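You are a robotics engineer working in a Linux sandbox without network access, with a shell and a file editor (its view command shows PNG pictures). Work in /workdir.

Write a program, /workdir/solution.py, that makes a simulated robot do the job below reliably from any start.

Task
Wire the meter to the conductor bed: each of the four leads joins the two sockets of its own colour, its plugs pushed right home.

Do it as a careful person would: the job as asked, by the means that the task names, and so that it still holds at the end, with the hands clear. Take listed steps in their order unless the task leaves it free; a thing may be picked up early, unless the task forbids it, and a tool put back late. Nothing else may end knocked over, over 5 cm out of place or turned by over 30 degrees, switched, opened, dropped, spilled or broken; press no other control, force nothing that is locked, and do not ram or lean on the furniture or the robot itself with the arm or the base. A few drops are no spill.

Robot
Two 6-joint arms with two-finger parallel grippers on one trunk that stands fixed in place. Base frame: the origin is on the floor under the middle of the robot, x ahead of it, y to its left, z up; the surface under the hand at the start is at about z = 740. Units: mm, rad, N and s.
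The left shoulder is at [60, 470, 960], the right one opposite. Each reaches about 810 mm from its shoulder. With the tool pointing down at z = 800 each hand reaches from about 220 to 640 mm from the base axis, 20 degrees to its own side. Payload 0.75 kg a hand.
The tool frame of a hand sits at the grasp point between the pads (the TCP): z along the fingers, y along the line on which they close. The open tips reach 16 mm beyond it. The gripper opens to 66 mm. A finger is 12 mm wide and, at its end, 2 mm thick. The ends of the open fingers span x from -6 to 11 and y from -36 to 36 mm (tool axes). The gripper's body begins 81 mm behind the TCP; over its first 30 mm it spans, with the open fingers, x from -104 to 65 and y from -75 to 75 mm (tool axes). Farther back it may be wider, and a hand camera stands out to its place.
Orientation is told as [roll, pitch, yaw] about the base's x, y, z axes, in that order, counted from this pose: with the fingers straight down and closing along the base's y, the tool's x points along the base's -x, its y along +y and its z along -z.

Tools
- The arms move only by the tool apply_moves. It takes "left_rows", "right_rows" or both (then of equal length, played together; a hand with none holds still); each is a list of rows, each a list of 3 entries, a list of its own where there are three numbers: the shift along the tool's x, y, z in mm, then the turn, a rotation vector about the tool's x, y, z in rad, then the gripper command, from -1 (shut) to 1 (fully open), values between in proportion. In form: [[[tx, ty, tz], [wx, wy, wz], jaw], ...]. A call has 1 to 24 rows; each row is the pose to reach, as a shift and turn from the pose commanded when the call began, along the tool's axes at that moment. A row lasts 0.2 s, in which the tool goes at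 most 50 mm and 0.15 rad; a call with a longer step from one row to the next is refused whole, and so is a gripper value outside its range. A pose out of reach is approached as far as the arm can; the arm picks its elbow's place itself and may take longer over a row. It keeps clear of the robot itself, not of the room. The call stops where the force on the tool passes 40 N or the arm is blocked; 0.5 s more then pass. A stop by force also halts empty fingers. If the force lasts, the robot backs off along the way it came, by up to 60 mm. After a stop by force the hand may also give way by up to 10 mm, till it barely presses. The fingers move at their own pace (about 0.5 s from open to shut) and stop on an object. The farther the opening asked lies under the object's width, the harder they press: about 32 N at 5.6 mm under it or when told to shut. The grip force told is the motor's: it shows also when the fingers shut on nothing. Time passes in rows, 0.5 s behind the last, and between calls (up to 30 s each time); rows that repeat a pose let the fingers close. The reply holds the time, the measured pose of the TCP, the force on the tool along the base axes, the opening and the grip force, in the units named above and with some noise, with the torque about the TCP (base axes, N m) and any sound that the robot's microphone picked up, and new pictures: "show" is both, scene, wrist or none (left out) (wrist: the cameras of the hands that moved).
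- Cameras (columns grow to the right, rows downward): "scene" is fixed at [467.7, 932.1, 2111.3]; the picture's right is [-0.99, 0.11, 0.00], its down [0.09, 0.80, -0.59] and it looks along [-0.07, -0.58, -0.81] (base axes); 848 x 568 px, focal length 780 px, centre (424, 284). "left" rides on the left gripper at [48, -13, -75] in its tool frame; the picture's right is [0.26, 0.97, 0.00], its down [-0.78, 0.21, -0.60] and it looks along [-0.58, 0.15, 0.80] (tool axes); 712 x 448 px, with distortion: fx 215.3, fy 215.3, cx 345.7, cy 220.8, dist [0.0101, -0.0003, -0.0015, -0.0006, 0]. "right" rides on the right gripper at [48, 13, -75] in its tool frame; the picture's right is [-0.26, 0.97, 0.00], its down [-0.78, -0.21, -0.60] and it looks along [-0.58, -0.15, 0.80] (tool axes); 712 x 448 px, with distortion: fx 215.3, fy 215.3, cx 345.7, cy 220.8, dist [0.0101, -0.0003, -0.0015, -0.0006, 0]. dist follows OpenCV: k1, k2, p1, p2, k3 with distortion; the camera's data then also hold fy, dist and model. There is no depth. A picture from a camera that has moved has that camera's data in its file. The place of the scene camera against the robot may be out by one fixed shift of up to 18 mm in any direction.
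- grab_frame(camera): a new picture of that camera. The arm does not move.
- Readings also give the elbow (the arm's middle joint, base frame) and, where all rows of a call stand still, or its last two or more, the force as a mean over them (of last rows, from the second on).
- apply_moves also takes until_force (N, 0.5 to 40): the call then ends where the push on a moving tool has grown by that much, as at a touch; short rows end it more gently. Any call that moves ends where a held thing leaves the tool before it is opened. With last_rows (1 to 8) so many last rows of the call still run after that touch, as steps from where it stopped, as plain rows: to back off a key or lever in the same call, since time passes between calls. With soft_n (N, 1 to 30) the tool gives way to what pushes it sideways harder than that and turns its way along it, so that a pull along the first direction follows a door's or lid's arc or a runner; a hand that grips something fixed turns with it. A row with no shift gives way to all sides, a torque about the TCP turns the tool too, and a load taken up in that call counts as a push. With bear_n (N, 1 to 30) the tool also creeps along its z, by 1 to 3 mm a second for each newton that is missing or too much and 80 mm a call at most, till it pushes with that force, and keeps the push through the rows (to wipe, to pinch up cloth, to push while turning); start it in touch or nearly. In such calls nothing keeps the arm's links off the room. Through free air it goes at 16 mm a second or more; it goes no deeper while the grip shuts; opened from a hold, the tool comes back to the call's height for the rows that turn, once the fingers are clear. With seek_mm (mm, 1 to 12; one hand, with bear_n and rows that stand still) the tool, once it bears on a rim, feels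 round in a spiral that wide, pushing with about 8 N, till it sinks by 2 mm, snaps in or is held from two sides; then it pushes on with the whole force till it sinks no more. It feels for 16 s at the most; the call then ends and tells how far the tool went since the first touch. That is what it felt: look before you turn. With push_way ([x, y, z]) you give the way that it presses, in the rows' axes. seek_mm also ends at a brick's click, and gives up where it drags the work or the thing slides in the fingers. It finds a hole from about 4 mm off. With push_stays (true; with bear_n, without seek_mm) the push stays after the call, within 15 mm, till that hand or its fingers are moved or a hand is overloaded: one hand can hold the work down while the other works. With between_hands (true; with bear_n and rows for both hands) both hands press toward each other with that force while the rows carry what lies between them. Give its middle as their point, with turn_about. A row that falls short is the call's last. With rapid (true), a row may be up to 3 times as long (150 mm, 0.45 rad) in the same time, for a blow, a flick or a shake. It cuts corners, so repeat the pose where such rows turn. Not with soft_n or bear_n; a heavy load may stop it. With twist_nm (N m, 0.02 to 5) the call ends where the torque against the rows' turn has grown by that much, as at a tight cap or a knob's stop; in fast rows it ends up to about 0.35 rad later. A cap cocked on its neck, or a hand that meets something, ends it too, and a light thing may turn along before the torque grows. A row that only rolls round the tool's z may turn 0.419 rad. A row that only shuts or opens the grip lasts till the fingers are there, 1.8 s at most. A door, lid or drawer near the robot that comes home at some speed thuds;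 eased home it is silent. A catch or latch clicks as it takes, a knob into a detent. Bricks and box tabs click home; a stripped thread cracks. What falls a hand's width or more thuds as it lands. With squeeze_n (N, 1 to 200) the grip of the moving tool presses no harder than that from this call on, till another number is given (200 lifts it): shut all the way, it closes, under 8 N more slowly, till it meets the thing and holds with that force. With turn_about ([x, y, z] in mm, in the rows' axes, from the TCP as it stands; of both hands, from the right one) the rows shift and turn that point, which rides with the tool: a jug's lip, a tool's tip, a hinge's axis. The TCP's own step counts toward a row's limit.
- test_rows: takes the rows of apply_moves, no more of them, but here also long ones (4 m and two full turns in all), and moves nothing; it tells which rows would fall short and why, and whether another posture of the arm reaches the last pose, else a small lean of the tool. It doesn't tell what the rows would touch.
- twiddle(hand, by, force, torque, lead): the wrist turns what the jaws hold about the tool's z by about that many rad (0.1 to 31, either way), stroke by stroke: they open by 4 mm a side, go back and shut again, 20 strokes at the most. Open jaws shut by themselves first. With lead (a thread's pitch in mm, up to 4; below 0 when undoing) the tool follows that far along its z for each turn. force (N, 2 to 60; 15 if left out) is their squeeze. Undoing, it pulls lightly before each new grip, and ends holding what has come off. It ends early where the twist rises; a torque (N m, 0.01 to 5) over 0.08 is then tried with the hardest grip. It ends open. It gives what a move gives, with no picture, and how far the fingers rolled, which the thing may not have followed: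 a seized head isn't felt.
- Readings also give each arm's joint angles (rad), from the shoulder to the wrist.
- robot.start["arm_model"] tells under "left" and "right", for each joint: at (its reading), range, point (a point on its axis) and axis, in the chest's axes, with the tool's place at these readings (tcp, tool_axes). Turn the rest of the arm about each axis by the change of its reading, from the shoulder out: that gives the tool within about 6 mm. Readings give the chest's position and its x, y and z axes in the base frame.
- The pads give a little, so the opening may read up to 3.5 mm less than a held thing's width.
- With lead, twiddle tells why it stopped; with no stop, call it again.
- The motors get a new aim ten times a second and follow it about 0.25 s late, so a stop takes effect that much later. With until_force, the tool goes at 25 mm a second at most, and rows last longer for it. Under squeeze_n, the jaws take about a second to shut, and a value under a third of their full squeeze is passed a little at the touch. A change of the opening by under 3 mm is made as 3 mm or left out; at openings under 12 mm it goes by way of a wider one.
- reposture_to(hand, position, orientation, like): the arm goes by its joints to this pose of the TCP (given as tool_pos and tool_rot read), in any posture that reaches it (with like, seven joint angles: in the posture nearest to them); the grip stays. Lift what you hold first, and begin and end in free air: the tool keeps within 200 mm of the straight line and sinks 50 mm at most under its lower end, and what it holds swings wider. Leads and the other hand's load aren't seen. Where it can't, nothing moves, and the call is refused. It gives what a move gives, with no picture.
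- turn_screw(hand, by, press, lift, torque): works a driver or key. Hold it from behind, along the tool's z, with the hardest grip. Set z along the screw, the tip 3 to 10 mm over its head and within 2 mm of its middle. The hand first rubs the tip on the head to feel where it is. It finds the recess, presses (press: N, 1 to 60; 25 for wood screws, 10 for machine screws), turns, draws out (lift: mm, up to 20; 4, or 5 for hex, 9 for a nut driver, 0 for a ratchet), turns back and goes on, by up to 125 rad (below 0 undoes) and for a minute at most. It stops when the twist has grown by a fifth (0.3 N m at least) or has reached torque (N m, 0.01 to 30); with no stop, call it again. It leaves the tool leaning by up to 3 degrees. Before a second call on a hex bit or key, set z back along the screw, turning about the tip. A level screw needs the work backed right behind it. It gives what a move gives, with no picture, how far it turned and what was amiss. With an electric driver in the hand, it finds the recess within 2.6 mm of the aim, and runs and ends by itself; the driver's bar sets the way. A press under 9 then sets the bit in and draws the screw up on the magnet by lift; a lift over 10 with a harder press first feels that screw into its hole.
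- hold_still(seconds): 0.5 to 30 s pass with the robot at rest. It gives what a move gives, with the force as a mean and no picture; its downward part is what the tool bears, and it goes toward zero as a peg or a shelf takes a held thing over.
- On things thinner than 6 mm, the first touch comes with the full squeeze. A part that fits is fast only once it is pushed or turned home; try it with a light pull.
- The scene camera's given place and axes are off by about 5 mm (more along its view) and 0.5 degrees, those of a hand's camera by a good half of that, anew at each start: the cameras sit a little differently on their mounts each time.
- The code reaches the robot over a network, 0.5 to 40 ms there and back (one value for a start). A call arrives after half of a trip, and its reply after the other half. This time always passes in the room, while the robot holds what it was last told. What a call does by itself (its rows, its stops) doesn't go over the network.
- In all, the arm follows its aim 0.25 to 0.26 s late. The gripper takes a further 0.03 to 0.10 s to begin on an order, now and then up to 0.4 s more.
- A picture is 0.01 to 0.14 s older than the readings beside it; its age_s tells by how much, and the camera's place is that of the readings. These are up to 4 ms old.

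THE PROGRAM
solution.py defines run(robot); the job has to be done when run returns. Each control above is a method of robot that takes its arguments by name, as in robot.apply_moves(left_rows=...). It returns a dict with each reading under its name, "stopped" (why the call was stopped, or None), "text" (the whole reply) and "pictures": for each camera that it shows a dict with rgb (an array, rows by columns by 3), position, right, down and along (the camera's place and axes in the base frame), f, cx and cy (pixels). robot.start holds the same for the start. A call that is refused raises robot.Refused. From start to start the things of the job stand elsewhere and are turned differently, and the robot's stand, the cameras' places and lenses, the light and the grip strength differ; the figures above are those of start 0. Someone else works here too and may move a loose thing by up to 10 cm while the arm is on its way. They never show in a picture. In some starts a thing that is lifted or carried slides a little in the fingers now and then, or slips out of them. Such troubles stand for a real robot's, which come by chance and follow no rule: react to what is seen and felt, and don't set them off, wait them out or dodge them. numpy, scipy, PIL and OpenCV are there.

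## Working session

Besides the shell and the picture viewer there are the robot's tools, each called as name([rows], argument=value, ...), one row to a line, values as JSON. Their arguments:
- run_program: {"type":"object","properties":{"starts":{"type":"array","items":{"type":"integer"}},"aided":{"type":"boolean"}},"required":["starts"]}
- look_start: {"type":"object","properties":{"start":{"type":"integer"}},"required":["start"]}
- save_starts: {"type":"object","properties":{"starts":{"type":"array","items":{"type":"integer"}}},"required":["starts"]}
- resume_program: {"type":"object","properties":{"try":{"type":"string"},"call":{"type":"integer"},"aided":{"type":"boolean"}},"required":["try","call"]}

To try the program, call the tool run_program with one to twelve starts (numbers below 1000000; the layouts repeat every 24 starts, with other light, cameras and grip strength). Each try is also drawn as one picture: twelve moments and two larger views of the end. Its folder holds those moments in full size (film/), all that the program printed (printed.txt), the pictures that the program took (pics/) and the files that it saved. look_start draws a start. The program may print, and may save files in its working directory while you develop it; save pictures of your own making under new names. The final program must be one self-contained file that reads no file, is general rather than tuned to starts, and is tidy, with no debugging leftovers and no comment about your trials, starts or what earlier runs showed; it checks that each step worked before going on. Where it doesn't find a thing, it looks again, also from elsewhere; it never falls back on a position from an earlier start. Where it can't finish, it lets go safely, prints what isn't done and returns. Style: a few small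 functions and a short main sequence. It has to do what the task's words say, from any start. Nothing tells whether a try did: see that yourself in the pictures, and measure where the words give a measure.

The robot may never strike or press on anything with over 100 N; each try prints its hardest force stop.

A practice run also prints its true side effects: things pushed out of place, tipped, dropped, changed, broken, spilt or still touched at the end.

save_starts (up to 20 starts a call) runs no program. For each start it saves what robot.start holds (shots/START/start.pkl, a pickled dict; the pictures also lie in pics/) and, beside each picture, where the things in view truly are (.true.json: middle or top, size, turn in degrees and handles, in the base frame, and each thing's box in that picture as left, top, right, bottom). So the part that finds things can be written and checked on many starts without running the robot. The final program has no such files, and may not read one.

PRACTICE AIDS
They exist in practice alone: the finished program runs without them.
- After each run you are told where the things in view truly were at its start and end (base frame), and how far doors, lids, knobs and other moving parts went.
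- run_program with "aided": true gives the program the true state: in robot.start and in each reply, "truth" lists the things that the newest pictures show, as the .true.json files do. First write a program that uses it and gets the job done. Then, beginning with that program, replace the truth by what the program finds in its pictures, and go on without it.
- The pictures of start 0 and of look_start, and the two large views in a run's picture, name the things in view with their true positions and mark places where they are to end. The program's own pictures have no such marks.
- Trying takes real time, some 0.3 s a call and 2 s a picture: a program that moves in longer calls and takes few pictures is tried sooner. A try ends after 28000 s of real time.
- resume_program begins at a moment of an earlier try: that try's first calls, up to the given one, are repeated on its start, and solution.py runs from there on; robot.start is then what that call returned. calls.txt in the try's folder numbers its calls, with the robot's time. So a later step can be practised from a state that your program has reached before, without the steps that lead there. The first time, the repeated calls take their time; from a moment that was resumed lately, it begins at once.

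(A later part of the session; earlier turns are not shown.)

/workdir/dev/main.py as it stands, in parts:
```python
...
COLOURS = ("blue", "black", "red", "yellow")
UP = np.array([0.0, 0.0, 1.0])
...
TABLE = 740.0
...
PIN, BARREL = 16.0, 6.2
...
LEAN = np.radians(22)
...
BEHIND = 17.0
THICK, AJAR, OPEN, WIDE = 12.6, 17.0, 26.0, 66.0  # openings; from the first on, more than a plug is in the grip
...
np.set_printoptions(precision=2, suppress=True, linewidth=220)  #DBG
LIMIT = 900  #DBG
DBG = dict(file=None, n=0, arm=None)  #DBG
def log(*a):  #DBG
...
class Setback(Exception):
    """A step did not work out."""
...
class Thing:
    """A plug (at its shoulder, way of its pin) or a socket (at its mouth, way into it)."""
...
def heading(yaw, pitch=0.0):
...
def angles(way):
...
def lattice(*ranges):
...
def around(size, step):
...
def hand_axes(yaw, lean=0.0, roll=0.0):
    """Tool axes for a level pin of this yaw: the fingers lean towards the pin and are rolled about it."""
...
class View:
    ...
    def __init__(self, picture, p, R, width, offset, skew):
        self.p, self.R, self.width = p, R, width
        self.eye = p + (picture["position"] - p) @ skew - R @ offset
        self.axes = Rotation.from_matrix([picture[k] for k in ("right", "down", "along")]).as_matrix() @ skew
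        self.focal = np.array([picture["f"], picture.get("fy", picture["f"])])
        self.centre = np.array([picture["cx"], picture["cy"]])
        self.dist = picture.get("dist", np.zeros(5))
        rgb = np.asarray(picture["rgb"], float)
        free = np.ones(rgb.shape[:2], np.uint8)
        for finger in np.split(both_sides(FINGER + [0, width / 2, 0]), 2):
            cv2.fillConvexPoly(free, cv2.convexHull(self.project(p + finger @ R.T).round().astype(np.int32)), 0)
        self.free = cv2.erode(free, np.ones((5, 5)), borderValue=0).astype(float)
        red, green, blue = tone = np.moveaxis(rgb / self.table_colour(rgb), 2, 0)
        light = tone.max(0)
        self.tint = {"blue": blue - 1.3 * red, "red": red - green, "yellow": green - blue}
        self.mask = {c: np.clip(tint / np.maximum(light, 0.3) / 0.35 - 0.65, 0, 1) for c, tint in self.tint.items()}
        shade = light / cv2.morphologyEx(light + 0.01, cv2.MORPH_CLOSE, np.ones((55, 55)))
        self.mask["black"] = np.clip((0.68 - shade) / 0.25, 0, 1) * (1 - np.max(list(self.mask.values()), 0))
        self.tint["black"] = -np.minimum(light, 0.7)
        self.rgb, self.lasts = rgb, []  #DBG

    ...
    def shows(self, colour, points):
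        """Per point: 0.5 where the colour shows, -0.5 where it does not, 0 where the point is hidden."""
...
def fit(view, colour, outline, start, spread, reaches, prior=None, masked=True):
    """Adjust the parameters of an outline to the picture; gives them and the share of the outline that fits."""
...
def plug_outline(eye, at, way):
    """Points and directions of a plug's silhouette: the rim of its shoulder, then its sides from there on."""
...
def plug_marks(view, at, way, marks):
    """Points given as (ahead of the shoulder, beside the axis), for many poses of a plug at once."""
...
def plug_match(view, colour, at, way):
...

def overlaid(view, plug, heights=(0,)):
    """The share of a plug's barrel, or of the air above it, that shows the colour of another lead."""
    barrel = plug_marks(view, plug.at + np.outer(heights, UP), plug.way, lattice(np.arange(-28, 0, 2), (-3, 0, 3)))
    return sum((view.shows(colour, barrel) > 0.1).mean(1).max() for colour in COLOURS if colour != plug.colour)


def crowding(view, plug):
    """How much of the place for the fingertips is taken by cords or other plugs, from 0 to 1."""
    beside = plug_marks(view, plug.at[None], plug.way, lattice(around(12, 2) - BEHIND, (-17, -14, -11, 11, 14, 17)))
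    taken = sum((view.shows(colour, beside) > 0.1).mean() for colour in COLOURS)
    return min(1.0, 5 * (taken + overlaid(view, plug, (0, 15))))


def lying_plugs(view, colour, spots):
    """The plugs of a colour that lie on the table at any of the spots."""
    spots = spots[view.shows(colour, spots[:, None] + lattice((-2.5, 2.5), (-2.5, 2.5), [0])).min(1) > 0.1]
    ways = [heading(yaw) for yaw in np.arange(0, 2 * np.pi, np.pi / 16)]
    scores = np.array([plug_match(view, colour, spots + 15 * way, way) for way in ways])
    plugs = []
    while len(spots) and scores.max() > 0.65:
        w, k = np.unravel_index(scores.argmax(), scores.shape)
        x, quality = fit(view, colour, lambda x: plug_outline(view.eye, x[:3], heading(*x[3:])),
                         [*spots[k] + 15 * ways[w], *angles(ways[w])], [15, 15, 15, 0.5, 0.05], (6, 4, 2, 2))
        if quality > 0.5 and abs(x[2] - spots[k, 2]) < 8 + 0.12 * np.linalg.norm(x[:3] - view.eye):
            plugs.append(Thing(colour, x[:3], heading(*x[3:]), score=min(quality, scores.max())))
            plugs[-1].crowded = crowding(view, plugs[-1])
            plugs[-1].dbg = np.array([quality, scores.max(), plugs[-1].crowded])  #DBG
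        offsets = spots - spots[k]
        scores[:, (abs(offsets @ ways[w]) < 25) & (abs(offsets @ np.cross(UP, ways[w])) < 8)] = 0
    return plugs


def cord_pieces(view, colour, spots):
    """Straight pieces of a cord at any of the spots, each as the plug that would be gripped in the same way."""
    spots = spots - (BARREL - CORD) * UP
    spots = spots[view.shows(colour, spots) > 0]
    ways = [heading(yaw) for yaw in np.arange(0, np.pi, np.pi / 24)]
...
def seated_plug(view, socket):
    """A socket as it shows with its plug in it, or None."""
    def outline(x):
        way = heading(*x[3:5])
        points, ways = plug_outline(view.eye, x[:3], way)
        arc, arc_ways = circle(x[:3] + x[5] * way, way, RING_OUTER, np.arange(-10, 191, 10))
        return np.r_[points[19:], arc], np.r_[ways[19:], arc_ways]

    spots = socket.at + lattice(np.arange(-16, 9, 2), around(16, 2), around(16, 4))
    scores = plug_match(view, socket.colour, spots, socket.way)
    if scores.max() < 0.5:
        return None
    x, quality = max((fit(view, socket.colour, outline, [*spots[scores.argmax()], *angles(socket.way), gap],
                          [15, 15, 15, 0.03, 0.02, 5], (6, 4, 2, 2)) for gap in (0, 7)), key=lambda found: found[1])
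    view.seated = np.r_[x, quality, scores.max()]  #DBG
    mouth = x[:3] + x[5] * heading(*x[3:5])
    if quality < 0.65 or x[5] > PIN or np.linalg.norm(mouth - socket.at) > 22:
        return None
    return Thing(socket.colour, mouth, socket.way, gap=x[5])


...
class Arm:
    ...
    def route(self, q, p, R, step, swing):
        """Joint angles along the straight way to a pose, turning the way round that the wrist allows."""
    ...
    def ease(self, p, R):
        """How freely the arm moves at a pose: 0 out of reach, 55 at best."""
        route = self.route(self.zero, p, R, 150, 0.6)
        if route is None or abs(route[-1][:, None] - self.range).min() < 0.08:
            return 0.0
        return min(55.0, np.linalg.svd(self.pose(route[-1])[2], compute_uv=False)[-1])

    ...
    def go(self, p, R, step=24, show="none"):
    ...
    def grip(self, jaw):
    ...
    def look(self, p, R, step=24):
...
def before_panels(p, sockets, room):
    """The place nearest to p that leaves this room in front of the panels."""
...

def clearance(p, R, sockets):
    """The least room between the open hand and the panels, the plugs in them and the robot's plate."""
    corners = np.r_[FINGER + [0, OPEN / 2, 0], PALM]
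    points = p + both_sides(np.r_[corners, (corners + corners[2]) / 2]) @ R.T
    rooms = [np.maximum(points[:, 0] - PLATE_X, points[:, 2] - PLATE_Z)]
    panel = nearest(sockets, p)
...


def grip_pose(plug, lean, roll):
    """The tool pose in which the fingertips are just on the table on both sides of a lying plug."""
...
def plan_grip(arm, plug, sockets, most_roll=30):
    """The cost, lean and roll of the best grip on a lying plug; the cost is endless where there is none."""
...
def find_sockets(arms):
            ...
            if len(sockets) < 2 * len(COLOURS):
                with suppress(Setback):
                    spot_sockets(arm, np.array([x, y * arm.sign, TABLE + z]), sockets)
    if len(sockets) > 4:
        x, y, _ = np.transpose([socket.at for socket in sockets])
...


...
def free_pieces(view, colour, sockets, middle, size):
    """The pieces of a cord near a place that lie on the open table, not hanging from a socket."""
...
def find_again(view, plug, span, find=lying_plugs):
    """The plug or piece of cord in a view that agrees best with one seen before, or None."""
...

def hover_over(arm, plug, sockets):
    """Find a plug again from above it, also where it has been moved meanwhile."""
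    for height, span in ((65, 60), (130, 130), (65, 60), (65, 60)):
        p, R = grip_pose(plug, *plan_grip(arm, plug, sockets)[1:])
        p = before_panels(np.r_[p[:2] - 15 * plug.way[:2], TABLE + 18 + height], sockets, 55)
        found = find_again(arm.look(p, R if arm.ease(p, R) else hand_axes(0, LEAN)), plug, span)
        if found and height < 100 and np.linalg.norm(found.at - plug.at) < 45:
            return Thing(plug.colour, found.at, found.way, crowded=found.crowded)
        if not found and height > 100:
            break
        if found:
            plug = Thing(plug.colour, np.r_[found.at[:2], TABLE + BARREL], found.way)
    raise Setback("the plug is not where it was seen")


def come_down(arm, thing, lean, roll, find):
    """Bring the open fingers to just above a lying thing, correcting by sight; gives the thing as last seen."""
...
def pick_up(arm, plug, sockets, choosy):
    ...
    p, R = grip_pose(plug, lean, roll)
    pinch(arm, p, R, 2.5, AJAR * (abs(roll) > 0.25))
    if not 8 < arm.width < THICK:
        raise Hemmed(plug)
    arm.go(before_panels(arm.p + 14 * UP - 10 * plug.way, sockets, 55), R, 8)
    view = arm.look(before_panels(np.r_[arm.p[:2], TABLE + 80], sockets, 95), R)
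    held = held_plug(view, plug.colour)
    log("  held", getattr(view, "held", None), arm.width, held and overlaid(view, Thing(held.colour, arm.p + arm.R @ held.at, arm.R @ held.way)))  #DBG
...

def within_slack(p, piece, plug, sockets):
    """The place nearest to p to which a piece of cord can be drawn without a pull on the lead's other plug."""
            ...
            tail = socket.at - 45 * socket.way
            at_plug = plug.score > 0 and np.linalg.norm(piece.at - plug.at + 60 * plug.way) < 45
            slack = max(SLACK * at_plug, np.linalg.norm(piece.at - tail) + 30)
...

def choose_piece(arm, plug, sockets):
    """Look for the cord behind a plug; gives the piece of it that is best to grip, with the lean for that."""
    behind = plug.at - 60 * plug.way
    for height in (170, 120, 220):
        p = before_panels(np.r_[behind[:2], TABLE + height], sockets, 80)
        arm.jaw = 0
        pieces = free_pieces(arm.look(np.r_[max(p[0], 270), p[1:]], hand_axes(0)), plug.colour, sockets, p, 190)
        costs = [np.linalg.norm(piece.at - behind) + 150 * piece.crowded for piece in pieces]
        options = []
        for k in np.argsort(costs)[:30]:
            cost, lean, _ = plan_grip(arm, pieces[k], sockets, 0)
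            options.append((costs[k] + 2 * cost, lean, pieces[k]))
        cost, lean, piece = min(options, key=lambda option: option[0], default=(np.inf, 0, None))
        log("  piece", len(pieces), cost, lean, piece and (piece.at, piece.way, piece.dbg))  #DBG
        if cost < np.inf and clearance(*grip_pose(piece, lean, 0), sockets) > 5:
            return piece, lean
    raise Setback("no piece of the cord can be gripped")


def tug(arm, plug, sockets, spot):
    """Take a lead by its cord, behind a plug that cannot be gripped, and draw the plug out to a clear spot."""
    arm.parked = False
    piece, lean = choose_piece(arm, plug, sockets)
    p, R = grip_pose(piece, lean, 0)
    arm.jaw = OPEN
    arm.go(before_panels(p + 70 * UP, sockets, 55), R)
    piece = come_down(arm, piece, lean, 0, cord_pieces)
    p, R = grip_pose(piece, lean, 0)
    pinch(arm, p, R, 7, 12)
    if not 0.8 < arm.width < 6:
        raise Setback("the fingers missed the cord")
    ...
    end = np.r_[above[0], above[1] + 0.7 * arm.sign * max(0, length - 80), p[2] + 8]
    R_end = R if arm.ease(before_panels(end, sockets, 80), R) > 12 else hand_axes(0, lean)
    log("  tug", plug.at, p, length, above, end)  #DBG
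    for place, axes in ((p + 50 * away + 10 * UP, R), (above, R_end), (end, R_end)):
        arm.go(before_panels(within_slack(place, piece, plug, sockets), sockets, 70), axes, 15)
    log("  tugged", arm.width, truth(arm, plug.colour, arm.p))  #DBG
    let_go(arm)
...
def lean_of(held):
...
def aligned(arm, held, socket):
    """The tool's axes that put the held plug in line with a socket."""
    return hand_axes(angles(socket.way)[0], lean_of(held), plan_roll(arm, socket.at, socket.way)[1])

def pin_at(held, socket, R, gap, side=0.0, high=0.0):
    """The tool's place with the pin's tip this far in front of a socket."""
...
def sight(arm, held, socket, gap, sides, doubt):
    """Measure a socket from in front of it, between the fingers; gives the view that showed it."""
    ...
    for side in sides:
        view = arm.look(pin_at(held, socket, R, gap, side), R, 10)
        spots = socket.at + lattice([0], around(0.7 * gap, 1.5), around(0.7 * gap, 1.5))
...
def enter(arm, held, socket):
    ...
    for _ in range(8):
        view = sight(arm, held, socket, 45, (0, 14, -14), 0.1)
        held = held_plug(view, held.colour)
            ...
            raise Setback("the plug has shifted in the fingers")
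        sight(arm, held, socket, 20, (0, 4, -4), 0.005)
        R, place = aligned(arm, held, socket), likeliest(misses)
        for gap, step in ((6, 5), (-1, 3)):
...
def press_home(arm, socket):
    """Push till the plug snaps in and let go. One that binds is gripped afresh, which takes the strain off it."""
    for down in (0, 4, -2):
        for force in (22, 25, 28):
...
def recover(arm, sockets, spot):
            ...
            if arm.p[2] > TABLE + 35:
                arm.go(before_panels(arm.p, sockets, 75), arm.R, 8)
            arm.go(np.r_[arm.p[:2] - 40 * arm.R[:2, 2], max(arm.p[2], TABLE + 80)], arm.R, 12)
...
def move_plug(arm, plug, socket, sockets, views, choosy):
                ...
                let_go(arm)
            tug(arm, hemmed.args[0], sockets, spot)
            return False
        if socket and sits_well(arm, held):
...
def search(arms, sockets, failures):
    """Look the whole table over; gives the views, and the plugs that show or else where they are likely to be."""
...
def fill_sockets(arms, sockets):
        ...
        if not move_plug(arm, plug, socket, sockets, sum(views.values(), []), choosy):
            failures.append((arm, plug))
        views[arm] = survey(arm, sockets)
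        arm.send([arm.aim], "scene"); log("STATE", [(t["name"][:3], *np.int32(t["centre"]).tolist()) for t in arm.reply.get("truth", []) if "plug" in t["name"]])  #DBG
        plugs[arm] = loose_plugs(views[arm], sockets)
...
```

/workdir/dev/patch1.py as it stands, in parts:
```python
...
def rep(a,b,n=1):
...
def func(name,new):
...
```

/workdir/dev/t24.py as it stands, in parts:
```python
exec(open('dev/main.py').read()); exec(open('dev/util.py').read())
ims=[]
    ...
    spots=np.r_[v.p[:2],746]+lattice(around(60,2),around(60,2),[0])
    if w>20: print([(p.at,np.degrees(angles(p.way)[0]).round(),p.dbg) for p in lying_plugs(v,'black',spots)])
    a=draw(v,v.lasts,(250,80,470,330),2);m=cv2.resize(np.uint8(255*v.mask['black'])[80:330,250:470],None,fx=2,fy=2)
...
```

```bash
cd /workdir; cat > dev/t25.py <<'E'
import re,sys,glob
import numpy as np
rows=[]
for run in sys.argv[1:]:
    cur={}
    for l in open(f'{run}/log.txt'):
        tr=re.search(r'\(\[([-\d.]+), ([-\d.]+), ([-\d.]+)\], (\d+), ([-\d.]+)\)\s*$',l)
        if 'JOB' in l: cur=dict(side=l.split()[2][0],col=l.split()[3][:3],n=0,run=run[-7:],t=l.split()[0])
        if ' held [' in l: cur['held']=np.array(re.search(r'\[(.*?)\]',l)[1].split(),float)
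        if 'sight 20' in l and tr: cur['t0']=int(tr[4]);cur['skew']=np.array(re.findall(r'\[(.*?)\]',l)[-2].split(),float)
        if ' enter ' in l and tr:
            v=[np.array(x.split(),float) for x in re.findall(r'\[([^\],]*?)\]',l)]
            cur.update(t1=int(tr[4]),y=float(tr[2]),z=float(tr[3]),d=v[-1]-v[1],last=v[-1])
        if (' press ' in l or 'STOP' in l) and 't1' in cur: cur['n']+=1
        if (' home ' in l or 'fallen' in l) and 't1' in cur and 't0' in cur:
            cur['ok']='True' in l; rows.append(cur); cur={'n':0}
for r in sorted(rows,key=lambda r:(r['n']+9*(not r['ok']))):
    print(r['run'],r['t'],r['side'],r['col'],f"y{r['y']:.0f} z{r['z']:.0f} tilt {r['t0']}->{r['t1']} n={r['n']} {r['ok']} d={r['d'][1]:.1f},{r['d'][2]:.1f} ahead {r['held'][0]:.0f} low {r['held'][2]:.1f} lean {r['held'][3]:.2f} skew {r['skew'][1]:.2f} {r['skew'][2]:.2f}")
E
python3 dev/t25.py runs/023_start*
```

```text
_start0 300 r yel y24 z782 tilt 91->89 n=1 True d=-4.0,0.3 ahead 16 low 1.0 lean -0.04 skew -0.01 -0.00
_start1 107 l blu y26 z781 tilt 93->92 n=1 True d=0.4,0.2 ahead 15 low 2.8 lean -0.07 skew 0.07 0.16
start19 211 l red y175 z782 tilt 91->90 n=1 True d=0.8,1.2 ahead 16 low 2.3 lean -0.03 skew 0.03 0.03
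_start6 481 r bla y-75 z782 tilt 92->91 n=1 True d=-0.7,0.2 ahead 16 low 0.4 lean 0.02 skew 0.09 -0.06
_start0 48 l red y330 z781 tilt 90->92 n=2 True d=-0.5,2.5 ahead 16 low -1.6 lean 0.07 skew 0.03 0.02
_start0 104 r bla y-331 z782 tilt 91->89 n=2 True d=-1.1,3.1 ahead 19 low 0.2 lean -0.09 skew -0.01 -0.00
_start1 284 l yel y280 z782 tilt 90->89 n=2 True d=-0.7,0.4 ahead 14 low -0.6 lean 0.02 skew 0.04 0.17
start11 421 r blu y-76 z782 tilt 89->90 n=2 True d=-1.2,1.0 ahead 16 low 0.5 lean 0.01 skew 0.01 -0.00
start19 258 l yel y125 z782 tilt 90->89 n=2 True d=1.1,1.3 ahead 16 low 1.6 lean -0.01 skew 0.03 0.03
_start6 708 r blu y-230 z782 tilt 91->89 n=2 True d=-0.1,1.4 ahead 16 low 0.7 lean -0.02 skew 0.08 -0.07
_start7 294 r bla y-76 z782 tilt 90->90 n=2 True d=-0.2,1.2 ahead 15 low -1.1 lean -0.01 skew 0.02 -0.06
_start8 218 l red y75 z782 tilt 90->89 n=2 True d=-0.7,-0.1 ahead 17 low 0.2 lean -0.01 skew 0.04 -0.03
_start1 50 l red y380 z783 tilt 90->88 n=3 True d=0.4,-1.1 ahead 15 low -0.6 lean -0.01 skew 0.02 0.18
_start1 396 r bla y-280 z782 tilt 89->89 n=3 True d=-1.4,-0.1 ahead 14 low 0.7 lean 0.00 skew 0.03 -0.08
start11 49 l red y26 z782 tilt 91->90 n=3 True d=1.5,1.2 ahead 15 low 0.5 lean 0.02 skew -0.01 -0.02
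_start7 437 l red y75 z782 tilt 90->90 n=3 True d=1.7,0.0 ahead 17 low 0.8 lean -0.02 skew -0.00 -0.03
_start8 124 l blu y-24 z783 tilt 89->87 n=3 True d=-0.7,1.0 ahead 16 low -1.7 lean -0.07 skew 0.03 -0.03
_start1 151 l red y126 z783 tilt 89->88 n=4 True d=-0.6,-0.2 ahead 14 low 0.5 lean -0.01 skew 0.06 0.16
_start1 235 l yel y75 z783 tilt 88->87 n=4 True d=0.2,-0.0 ahead 16 low -0.7 lean 0.04 skew 0.07 0.16
start11 237 l yel y180 z783 tilt 88->88 n=4 True d=0.1,0.5 ahead 16 low -0.3 lean 0.00 skew -0.00 -0.02
start19 156 l yel y331 z781 tilt 93->92 n=4 True d=0.1,0.4 ahead 15 low 2.4 lean -0.09 skew 0.02 0.03
start19 343 l blu y76 z782 tilt 88->89 n=4 True d=1.0,-1.4 ahead 16 low 0.7 lean 0.00 skew 0.04 0.02
_start3 205 l red y75 z783 tilt 90->88 n=4 True d=0.8,0.5 ahead 17 low -0.1 lean -0.04 skew 0.05 0.10
_start6 632 l blu y-24 z784 tilt 86->84 n=4 True d=1.3,-1.1 ahead 20 low -0.4 lean -0.09 skew -0.03 -0.06
_start8 432 l yel y230 z783 tilt 89->86 n=4 True d=0.6,1.0 ahead 19 low -0.7 lean -0.04 skew 0.04 -0.03
_start8 744 r bla y-330 z782 tilt 90->89 n=4 True d=1.2,2.7 ahead 15 low 1.4 lean -0.03 skew 0.03 -0.00
_start0 179 l blu y-25 z783 tilt 90->88 n=5 True d=0.3,0.4 ahead 15 low -0.9 lean 0.01 skew 0.04 0.02
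_start0 746 r blu y-230 z783 tilt 89->86 n=5 True d=-3.0,1.9 ahead 15 low 0.1 lean 0.01 skew 0.01 -0.01
start19 591 r bla y-231 z783 tilt 91->87 n=5 True d=-0.8,2.3 ahead 15 low 0.4 lean -0.03 skew 0.03 -0.01
_start3 416 l yel y230 z783 tilt 88->86 n=5 True d=0.8,1.1 ahead 16 low 0.4 lean 0.01 skew 0.05 0.11
_start3 634 l blu y-24 z783 tilt 90->86 n=5 True d=2.1,1.8 ahead 19 low -1.6 lean 0.00 skew 0.08 0.09
_start7 48 r bla y-331 z783 tilt 90->88 n=5 True d=0.1,2.1 ahead 16 low -1.2 lean -0.01 skew 0.02 -0.06
_start7 486 r blu y-231 z782 tilt 90->89 n=5 True d=-0.3,1.7 ahead 16 low 0.0 lean 0.01 skew 0.02 -0.06
_start8 553 r bla y-76 z783 tilt 90->86 n=5 True d=-1.2,1.8 ahead 17 low -0.9 lean 0.02 skew 0.03 0.00
_start0 242 l red y75 z784 tilt 86->85 n=6 True d=0.9,0.8 ahead 20 low 0.8 lean -0.04 skew 0.03 0.03
_start1 328 r bla y-25 z783 tilt 91->88 n=6 True d=-0.4,1.4 ahead 14 low -2.0 lean 0.00 skew 0.05 -0.07
start11 176 r yel y-26 z783 tilt 89->87 n=6 True d=-1.4,0.0 ahead 16 low 0.4 lean 0.01 skew 0.02 -0.02
start11 325 r bla y-126 z783 tilt 88->87 n=6 True d=1.4,1.6 ahead 16 low -2.2 lean -0.00 skew 0.01 -0.02
start11 503 r blu y-280 z783 tilt 89->87 n=6 True d=-1.9,2.6 ahead 15 low 1.0 lean -0.01 skew -0.01 -0.01
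start19 48 l red y430 z783 tilt 90->87 n=6 True d=-0.5,1.7 ahead 15 low -0.1 lean -0.01 skew 0.02 0.05
_start6 48 l red y75 z783 tilt 87->86 n=6 True d=3.3,0.9 ahead 22 low 1.1 lean -0.02 skew -0.02 -0.04
_start6 154 l red y330 z785 tilt 88->83 n=6 True d=1.8,2.5 ahead 18 low -0.3 lean 0.02 skew -0.01 -0.06
_start6 246 r yel y24 z783 tilt 90->86 n=6 True d=-0.6,1.4 ahead 16 low 0.6 lean -0.05 skew 0.08 -0.05
_start6 333 l yel y230 z784 tilt 86->85 n=6 True d=0.4,1.3 ahead 17 low 0.3 lean -0.05 skew 0.00 -0.06
_start7 231 l yel y230 z784 tilt 88->86 n=6 True d=1.0,1.5 ahead 12 low -1.9 lean -0.04 skew 0.00 -0.03
_start7 342 l blu y-25 z783 tilt 89->87 n=6 True d=1.3,0.5 ahead 16 low -1.1 lean -0.02 skew 0.01 -0.02
_start8 322 r yel y24 z783 tilt 88->87 n=6 True d=0.6,2.3 ahead 19 low 1.3 lean -0.05 skew 0.04 0.02
_start3 142 l red y330 z784 tilt 86->85 n=7 True d=0.6,0.5 ahead 15 low 0.9 lean 0.01 skew 0.04 0.11
_start3 269 r yel y24 z783 tilt 88->86 n=8 True d=-2.0,2.8 ahead 15 low -0.4 lean 0.04 skew 0.01 0.02
_start3 898 r bla y-76 z783 tilt 87->86 n=8 True d=-1.5,2.1 ahead 14 low 1.3 lean 0.01 skew 0.01 0.03
_start8 48 l red y330 z784 tilt 86->85 n=8 True d=-1.3,1.1 ahead 18 low 1.1 lean -0.01 skew 0.03 -0.03
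_start0 434 r bla y-76 z783 tilt 89->87 n=9 True d=-1.6,-0.1 ahead 17 low 0.8 lean -0.03 skew -0.02 -0.01
_start0 537 l yel y231 z783 tilt 90->87 n=9 True d=-0.1,1.2 ahead 17 low -0.2 lean 0.04 skew 0.02 0.02
start11 685 r bla y-380 z784 tilt 87->84 n=9 True d=-1.5,0.7 ahead 16 low -1.4 lean -0.02 skew 0.01 -0.01
start19 698 r blu y-130 z784 tilt 88->86 n=9 True d=-2.8,0.1 ahead 17 low -1.5 lean 0.03 skew 0.02 -0.03
_start8 267 r blu y-231 z784 tilt 90->85 n=3 False d=0.1,2.5 ahead 15 low -1.2 lean -0.03 skew 0.04 0.03
_start1 469 r blu y-181 z784 tilt 88->84 n=4 False d=0.8,1.0 ahead 18 low -0.4 lean -0.00 skew 0.06 -0.06
_start7 173 r yel y26 z781 tilt 94->92 n=4 False d=-1.5,0.3 ahead 15 low 0.8 lean -0.11 skew 0.03 -0.07
_start7 110 l red y330 z783 tilt 90->86 n=5 False d=0.4,4.2 ahead 15 low -2.3 lean 0.01 skew 0.01 -0.03
start19 485 r bla y25 z780 tilt 94->95 n=8 False d=-2.7,-0.5 ahead 12 low 0.6 lean -0.14 skew 0.02 -0.04
start11 106 l red y281 z783 tilt 89->86 n=9 False d=2.8,0.8 ahead 16 low -0.1 lean 0.00 skew -0.01 -0.02
```

```bash
cd /workdir; cat >> dev/t25.py <<'E'
if len(sys.argv)>3:
    import itertools
    for key in ('t0','t1'):
        y=np.array([r[key] for r in rows],float)-90
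        F={'ahead':[r['held'][0]-16 for r in rows],'low':[r['held'][2] for r in rows],'lean':[np.degrees(r['held'][3]) for r in rows],'left':[(r['side']=='l')-.5 for r in rows],'across':[(r['y'] if r['side']=='l' else -r['y'])/100-1.5 for r in rows]}
        for ks in ([],['lean'],['ahead','lean'],['ahead','low','lean'],list(F)):
            A=np.c_[np.ones(len(y)),np.array([F[k] for k in ks]).reshape(len(ks),len(y)).T];c=np.linalg.lstsq(A,y,rcond=None)[0]
            print('REG',key,ks,c.round(2),(y-A@c).std().round(2),len(y))
E
python3 dev/t25.py runs/023_start* runs/021_start* | grep REG
```

```text
REG t0 [] [-0.62] 1.81 87
REG t0 ['lean'] [-0.92 -0.31] 1.69 87
REG t0 ['ahead', 'lean'] [-0.89 -0.4  -0.28] 1.55 87
REG t0 ['ahead', 'low', 'lean'] [-0.87 -0.41  0.11 -0.26] 1.55 87
REG t0 ['ahead', 'low', 'lean', 'left', 'across'] [-0.82 -0.41  0.13 -0.24 -0.24 -0.18] 1.52 87
REG t1 [] [-2.3] 2.24 87
REG t1 ['lean'] [-2.58 -0.29] 2.15 87
REG t1 ['ahead', 'lean'] [-2.55 -0.47 -0.26] 1.99 87
REG t1 ['ahead', 'low', 'lean'] [-2.4  -0.52  0.58 -0.13] 1.89 87
REG t1 ['ahead', 'low', 'lean', 'left', 'across'] [-2.34 -0.53  0.62 -0.1  -0.03 -0.31] 1.85 87
```

```bash
cd /workdir; cp dev/main.py dev/main_023.py; head -13 dev/patch1.py | head -12 > dev/patchlib.py; tail -3 dev/patchlib.py; cat > dev/patch2.py <<'E'
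exec(open('dev/patchlib.py').read())
rep('''        shade = light / cv2.morphologyEx(light + 0.01, cv2.MORPH_CLOSE, np.ones((55, 55)))
''','''        light = np.maximum(tone[:2].max(0), 0.7 * blue)
        shade = light / cv2.morphologyEx(light + 0.01, cv2.MORPH_CLOSE, np.ones((55, 55)))
''')
func('crowding','''
def crowding(view, plug):
    """How much is in the way of a grip: up to 0.5 for things beside the plug, up to 1 more for a cord across it."""
    beside = plug_marks(view, plug.at[None], plug.way, lattice(around(12, 2) - BEHIND, (-17, -14, -11, 11, 14, 17)))
    taken = sum((view.shows(colour, beside) > 0.1).mean() for colour in COLOURS)
    return min(0.5, 2.5 * (taken + overlaid(view, plug, 15))) + min(1, 8 * overlaid(view, plug))
''')
func('overlaid','''
def overlaid(view, plug, height=0):
    """The share of a plug's barrel, or of the air above it, that shows the colour of another lead."""
    barrel = plug_marks(view, plug.at[None] + height * UP, plug.way, lattice(np.arange(-28, 0, 2), (-3, 0, 3)))
    return sum((view.shows(colour, barrel) > 0.1).mean() for colour in COLOURS if colour != plug.colour)
''')
func('lying_plugs','''
def lying_plugs(view, colour, spots):
    """The plugs of a colour that lie on the table at any of the spots."""
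    def fitted(w, k):
        return fit(view, colour, lambda x: plug_outline(view.eye, x[:3], heading(*x[3:])),
                   [*spots[k] + 15 * ways[w], *angles(ways[w])], [15, 15, 15, 0.5, 0.05], (6, 4, 2, 2))

    spots = spots[view.shows(colour, spots[:, None] + lattice((-2.5, 2.5), (-2.5, 2.5), [0])).mean(1) > 0.2]
    ways = [heading(yaw) for yaw in np.arange(0, 2 * np.pi, np.pi / 16)]
    scores = np.array([plug_match(view, colour, spots + 15 * way, way) for way in ways])
    plugs = []
    while len(spots) and scores.max() > 0.65:
        w, k = np.unravel_index(scores.argmax(), scores.shape)
        offsets = spots - spots[k]
        same = (abs(offsets @ ways[w]) < 25) & (abs(offsets @ np.cross(UP, ways[w])) < 8)
        x, quality = max(fitted(w, k), fitted(w - 16, np.argmax(same * scores[w - 16])), key=lambda found: found[1])
        if quality > 0.5 and abs(x[2] - spots[k, 2]) < 8 + 0.12 * np.linalg.norm(x[:3] - view.eye):
            plugs.append(Thing(colour, x[:3], heading(*x[3:]), score=min(quality, scores.max())))
            plugs[-1].crowded = crowding(view, plugs[-1])
            plugs[-1].dbg = np.array([quality, scores.max(), plugs[-1].crowded])  #DBG
        scores[:, same] = 0
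    return plugs
''')
rep('''    x, quality = max((fit(view, socket.colour, outline, [*spots[scores.argmax()], *angles(socket.way), gap],
                          [15, 15, 15, 0.03, 0.02, 5], (6, 4, 2, 2)) for gap in (0, 7)), key=lambda found: found[1])
''','''    x = spots[scores.argmax()]
    for _ in range(2):
        x, quality = max((fit(view, socket.colour, outline, [*x[:3], *angles(socket.way), gap],
                              [15, 15, 15, 0.03, 0.02, 5], (6, 4, 2, 2)) for gap in (0, 7)), key=lambda found: found[1])
''')
rep("if quality < 0.65 or x[5] > PIN or","if quality < 0.75 or not -4 < x[5] < PIN or")
rep("route = self.route(self.zero, p, R, 150, 0.6)","route = self.route(self.zero, p, self.skew @ R, 150, 0.6)")
rep('''def clearance(''','''def roomy(arm, p, R, sockets, room):
    """A pose near a wanted one that keeps off the panels and is within the arm's reach."""
    p = before_panels(p, sockets, room)
    places = np.linspace(p, [340, 250 * arm.sign, p[2]], 16)
    return next((place for place in places if arm.ease(place, R) > 8), p), R


def clearance(''')
func('hover_over','''
def hover_over(arm, plug, sockets):
    """Find a plug again from above it, also where it has been moved meanwhile."""
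    for height, span in ((65, 60), (130, 130), (65, 60), (65, 60)):
        cost, lean, roll = plan_grip(arm, plug, sockets)
        p, R = grip_pose(plug, lean, roll)
        p, R = np.r_[p[:2] - 15 * plug.way[:2], TABLE + 18 + height], R if cost < np.inf else hand_axes(0, LEAN)
        found = find_again(arm.look(*roomy(arm, p, R, sockets, 55)), plug, span)
        if found and height < 100 and np.linalg.norm(found.at - plug.at) < 45:
            return found
        if not found and height > 100:
            break
        if found:
            plug = Thing(plug.colour, np.r_[found.at[:2], TABLE + BARREL], found.way)
    raise Setback("the plug is not where it was seen")
''')
func('pinch','''
def pinch(arm, p, R, ajar):
    """Lower the fingertips till they feel the table and shut them; if asked, in two steps with a new touch between."""
    depth = 2.5
    for jaw in [ajar, 0] if ajar else [0]:
        for depth in np.arange(depth, 11, 3):
            arm.go(p - depth * UP, R, 5)
            short = arm.p[2] - p[2] + depth
            log("  down", depth, arm.p - p, arm.reply[arm.side + "_force"])  #DBG
            if short > 1.3:
                break
        if short > 4:
            depth -= short - 3
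            arm.go(p - depth * UP, R, 5)
        arm.grip(jaw)
    log("  shut", arm.p - p, arm.width)  #DBG
''')
rep("pinch(arm, p, R, 2.5, AJAR * (abs(roll) > 0.25))","pinch(arm, p, R, AJAR * (abs(roll) > 0.25))")
rep("pinch(arm, p, R, 7, 12)","pinch(arm, p, R, 0)")
rep("if not 0.8 < arm.width < 6:","if not 0.8 < arm.width < THICK:")
rep('''    arm.go(before_panels(arm.p + 14 * UP - 10 * plug.way, sockets, 55), R, 8)
    view = arm.look(before_panels(np.r_[arm.p[:2], TABLE + 80], sockets, 95), R)
''','''    arm.go(*roomy(arm, arm.p + 14 * UP - 10 * plug.way, R, sockets, 55), 8)
    view = arm.look(*roomy(arm, np.r_[arm.p[:2], TABLE + 80], R, sockets, 95))
''')
func('choose_piece','''
def choose_piece(arm, plug, sockets):
    """Look for the cord behind a plug; gives the piece of it that is best to grip, with the lean for that."""
    behind = plug.at - 68 * plug.way
    arm.jaw, arm.parked = 0, False
    for height in (170, 120, 220):
        p = np.r_[max(behind[0], 270), behind[1], TABLE + height]
        view = arm.look(*roomy(arm, p, hand_axes(0), sockets, 80))
        pieces = free_pieces(view, plug.colour, sockets, before_panels(p, sockets, 80), 190)
        costs = [np.linalg.norm(piece.at - BEHIND * piece.way - behind) + 250 * piece.crowded for piece in pieces]
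        options = []
        for k in np.argsort(costs)[:40]:
            cost, lean, _ = plan_grip(arm, pieces[k], sockets, 0)
            if cost < np.inf and clearance(*grip_pose(pieces[k], lean, 0), sockets) > 5:
                options.append((costs[k] + cost + 15 * (pieces[k].way @ plug.way < 0), pieces[k], lean))
        log("  piece", len(pieces), [(round(o[0]), o[1].at, o[1].way, o[1].dbg, o[2]) for o in sorted(options, key=lambda o: o[0])[:1]])  #DBG
        if options:
            return min(options, key=lambda option: option[0])[1:]
    raise Setback("no piece of the cord can be gripped")
''')
rep('''    arm.parked = False
    piece, lean = choose_piece''','''    piece, lean = choose_piece''')
rep("arm.go(before_panels(p + 70 * UP, sockets, 55), R)","arm.go(*roomy(arm, p + 70 * UP, R, sockets, 55))")
rep('''    R_end = R if arm.ease(before_panels(end, sockets, 80), R) > 12 else hand_axes(0, lean)
''','')
rep('''    for place, axes in ((p + 50 * away + 10 * UP, R), (above, R_end), (end, R_end)):
        arm.go(before_panels(within_slack(place, piece, plug, sockets), sockets, 70), axes, 15)
''','''    for place in (p + 50 * away + 10 * UP, above, end):
        arm.go(*roomy(arm, within_slack(place, piece, plug, sockets), R, sockets, 70), 15)
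''')
rep("np.linalg.norm(piece.at - plug.at + 60 * plug.way) < 45","np.linalg.norm(piece.at - plug.at + 60 * plug.way) < 55")
rep('''    """The tool's axes that put the held plug in line with a socket."""
    return hand_axes(angles(socket.way)[0], lean_of(held), plan''','''    """The tool's axes that put the held plug in line with a socket; a little nose up, as the push tips it down."""
    return hand_axes(angles(socket.way)[0], lean_of(held) + 0.035, plan''')
rep("view = arm.look(pin_at(held, socket, R, gap, side), R, 10)","view = arm.look(pin_at(held, socket, R, gap, -arm.sign * side), R, 10)")
rep("(0, 14, -14), 0.1)","(0, 14, 24, -14), 0.1)")
rep('''        sight(arm, held, socket, 20, (0, 4, -4), 0.005)
''','''        with suppress(Setback):
            sight(arm, held, socket, 20, (0, 5, 9), 0.005)
''')
rep("for down in (0, 4, -2):","for down in (0, 3, -3):")
rep('''            tug(arm, hemmed.args[0], sockets, spot)
''','''            plug = hemmed.args[0]
            if arm.sign * (plug.at - 68 * plug.way)[1] < -25:
                arm = arm.other
            tug(arm, plug, sockets, spot)
''')
rep('''            failures.append((arm, plug))
''','''            failures.append((arm, plug))
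        arm = arm.other if arm.parked else arm
''')
rep("arm.go(before_panels(arm.p, sockets, 75), arm.R, 8)","arm.go(*roomy(arm, arm.p, arm.R, sockets, 75), 8)")
rep("LIMIT = 900","LIMIT = 1400")
open('dev/main.py','w').write(s)
E
python3 dev/patch2.py && python3 dev/t24.py
```

```text
    m=re.search(r'^def '+name+r'\(.*?(?=^\n\n(def |class |# ---|@data)|\Z)',s,re.S|re.M)
    assert m,name
    s=s[:m.start()]+new.strip('\n')+'\n'+s[m.end():]
[(array([449.49, -54.98, 763.92]), np.float64(123.0), array([0.79, 0.77, 0.  ])), (array([425.99, -88.86, 755.45]), np.float64(-58.0), array([0.66, 0.73, 0.  ]))]
[(array([373.03, -53.37, 752.39]), np.float64(46.0), array([0.81, 0.92, 0.  ]))]
[(array([367.23,  -1.32, 759.09]), np.float64(69.0), array([0.78, 0.95, 0.  ])), (array([416.05,  -6.09, 748.03]), np.float64(65.0), array([0.91, 0.93, 0.  ]))]
```

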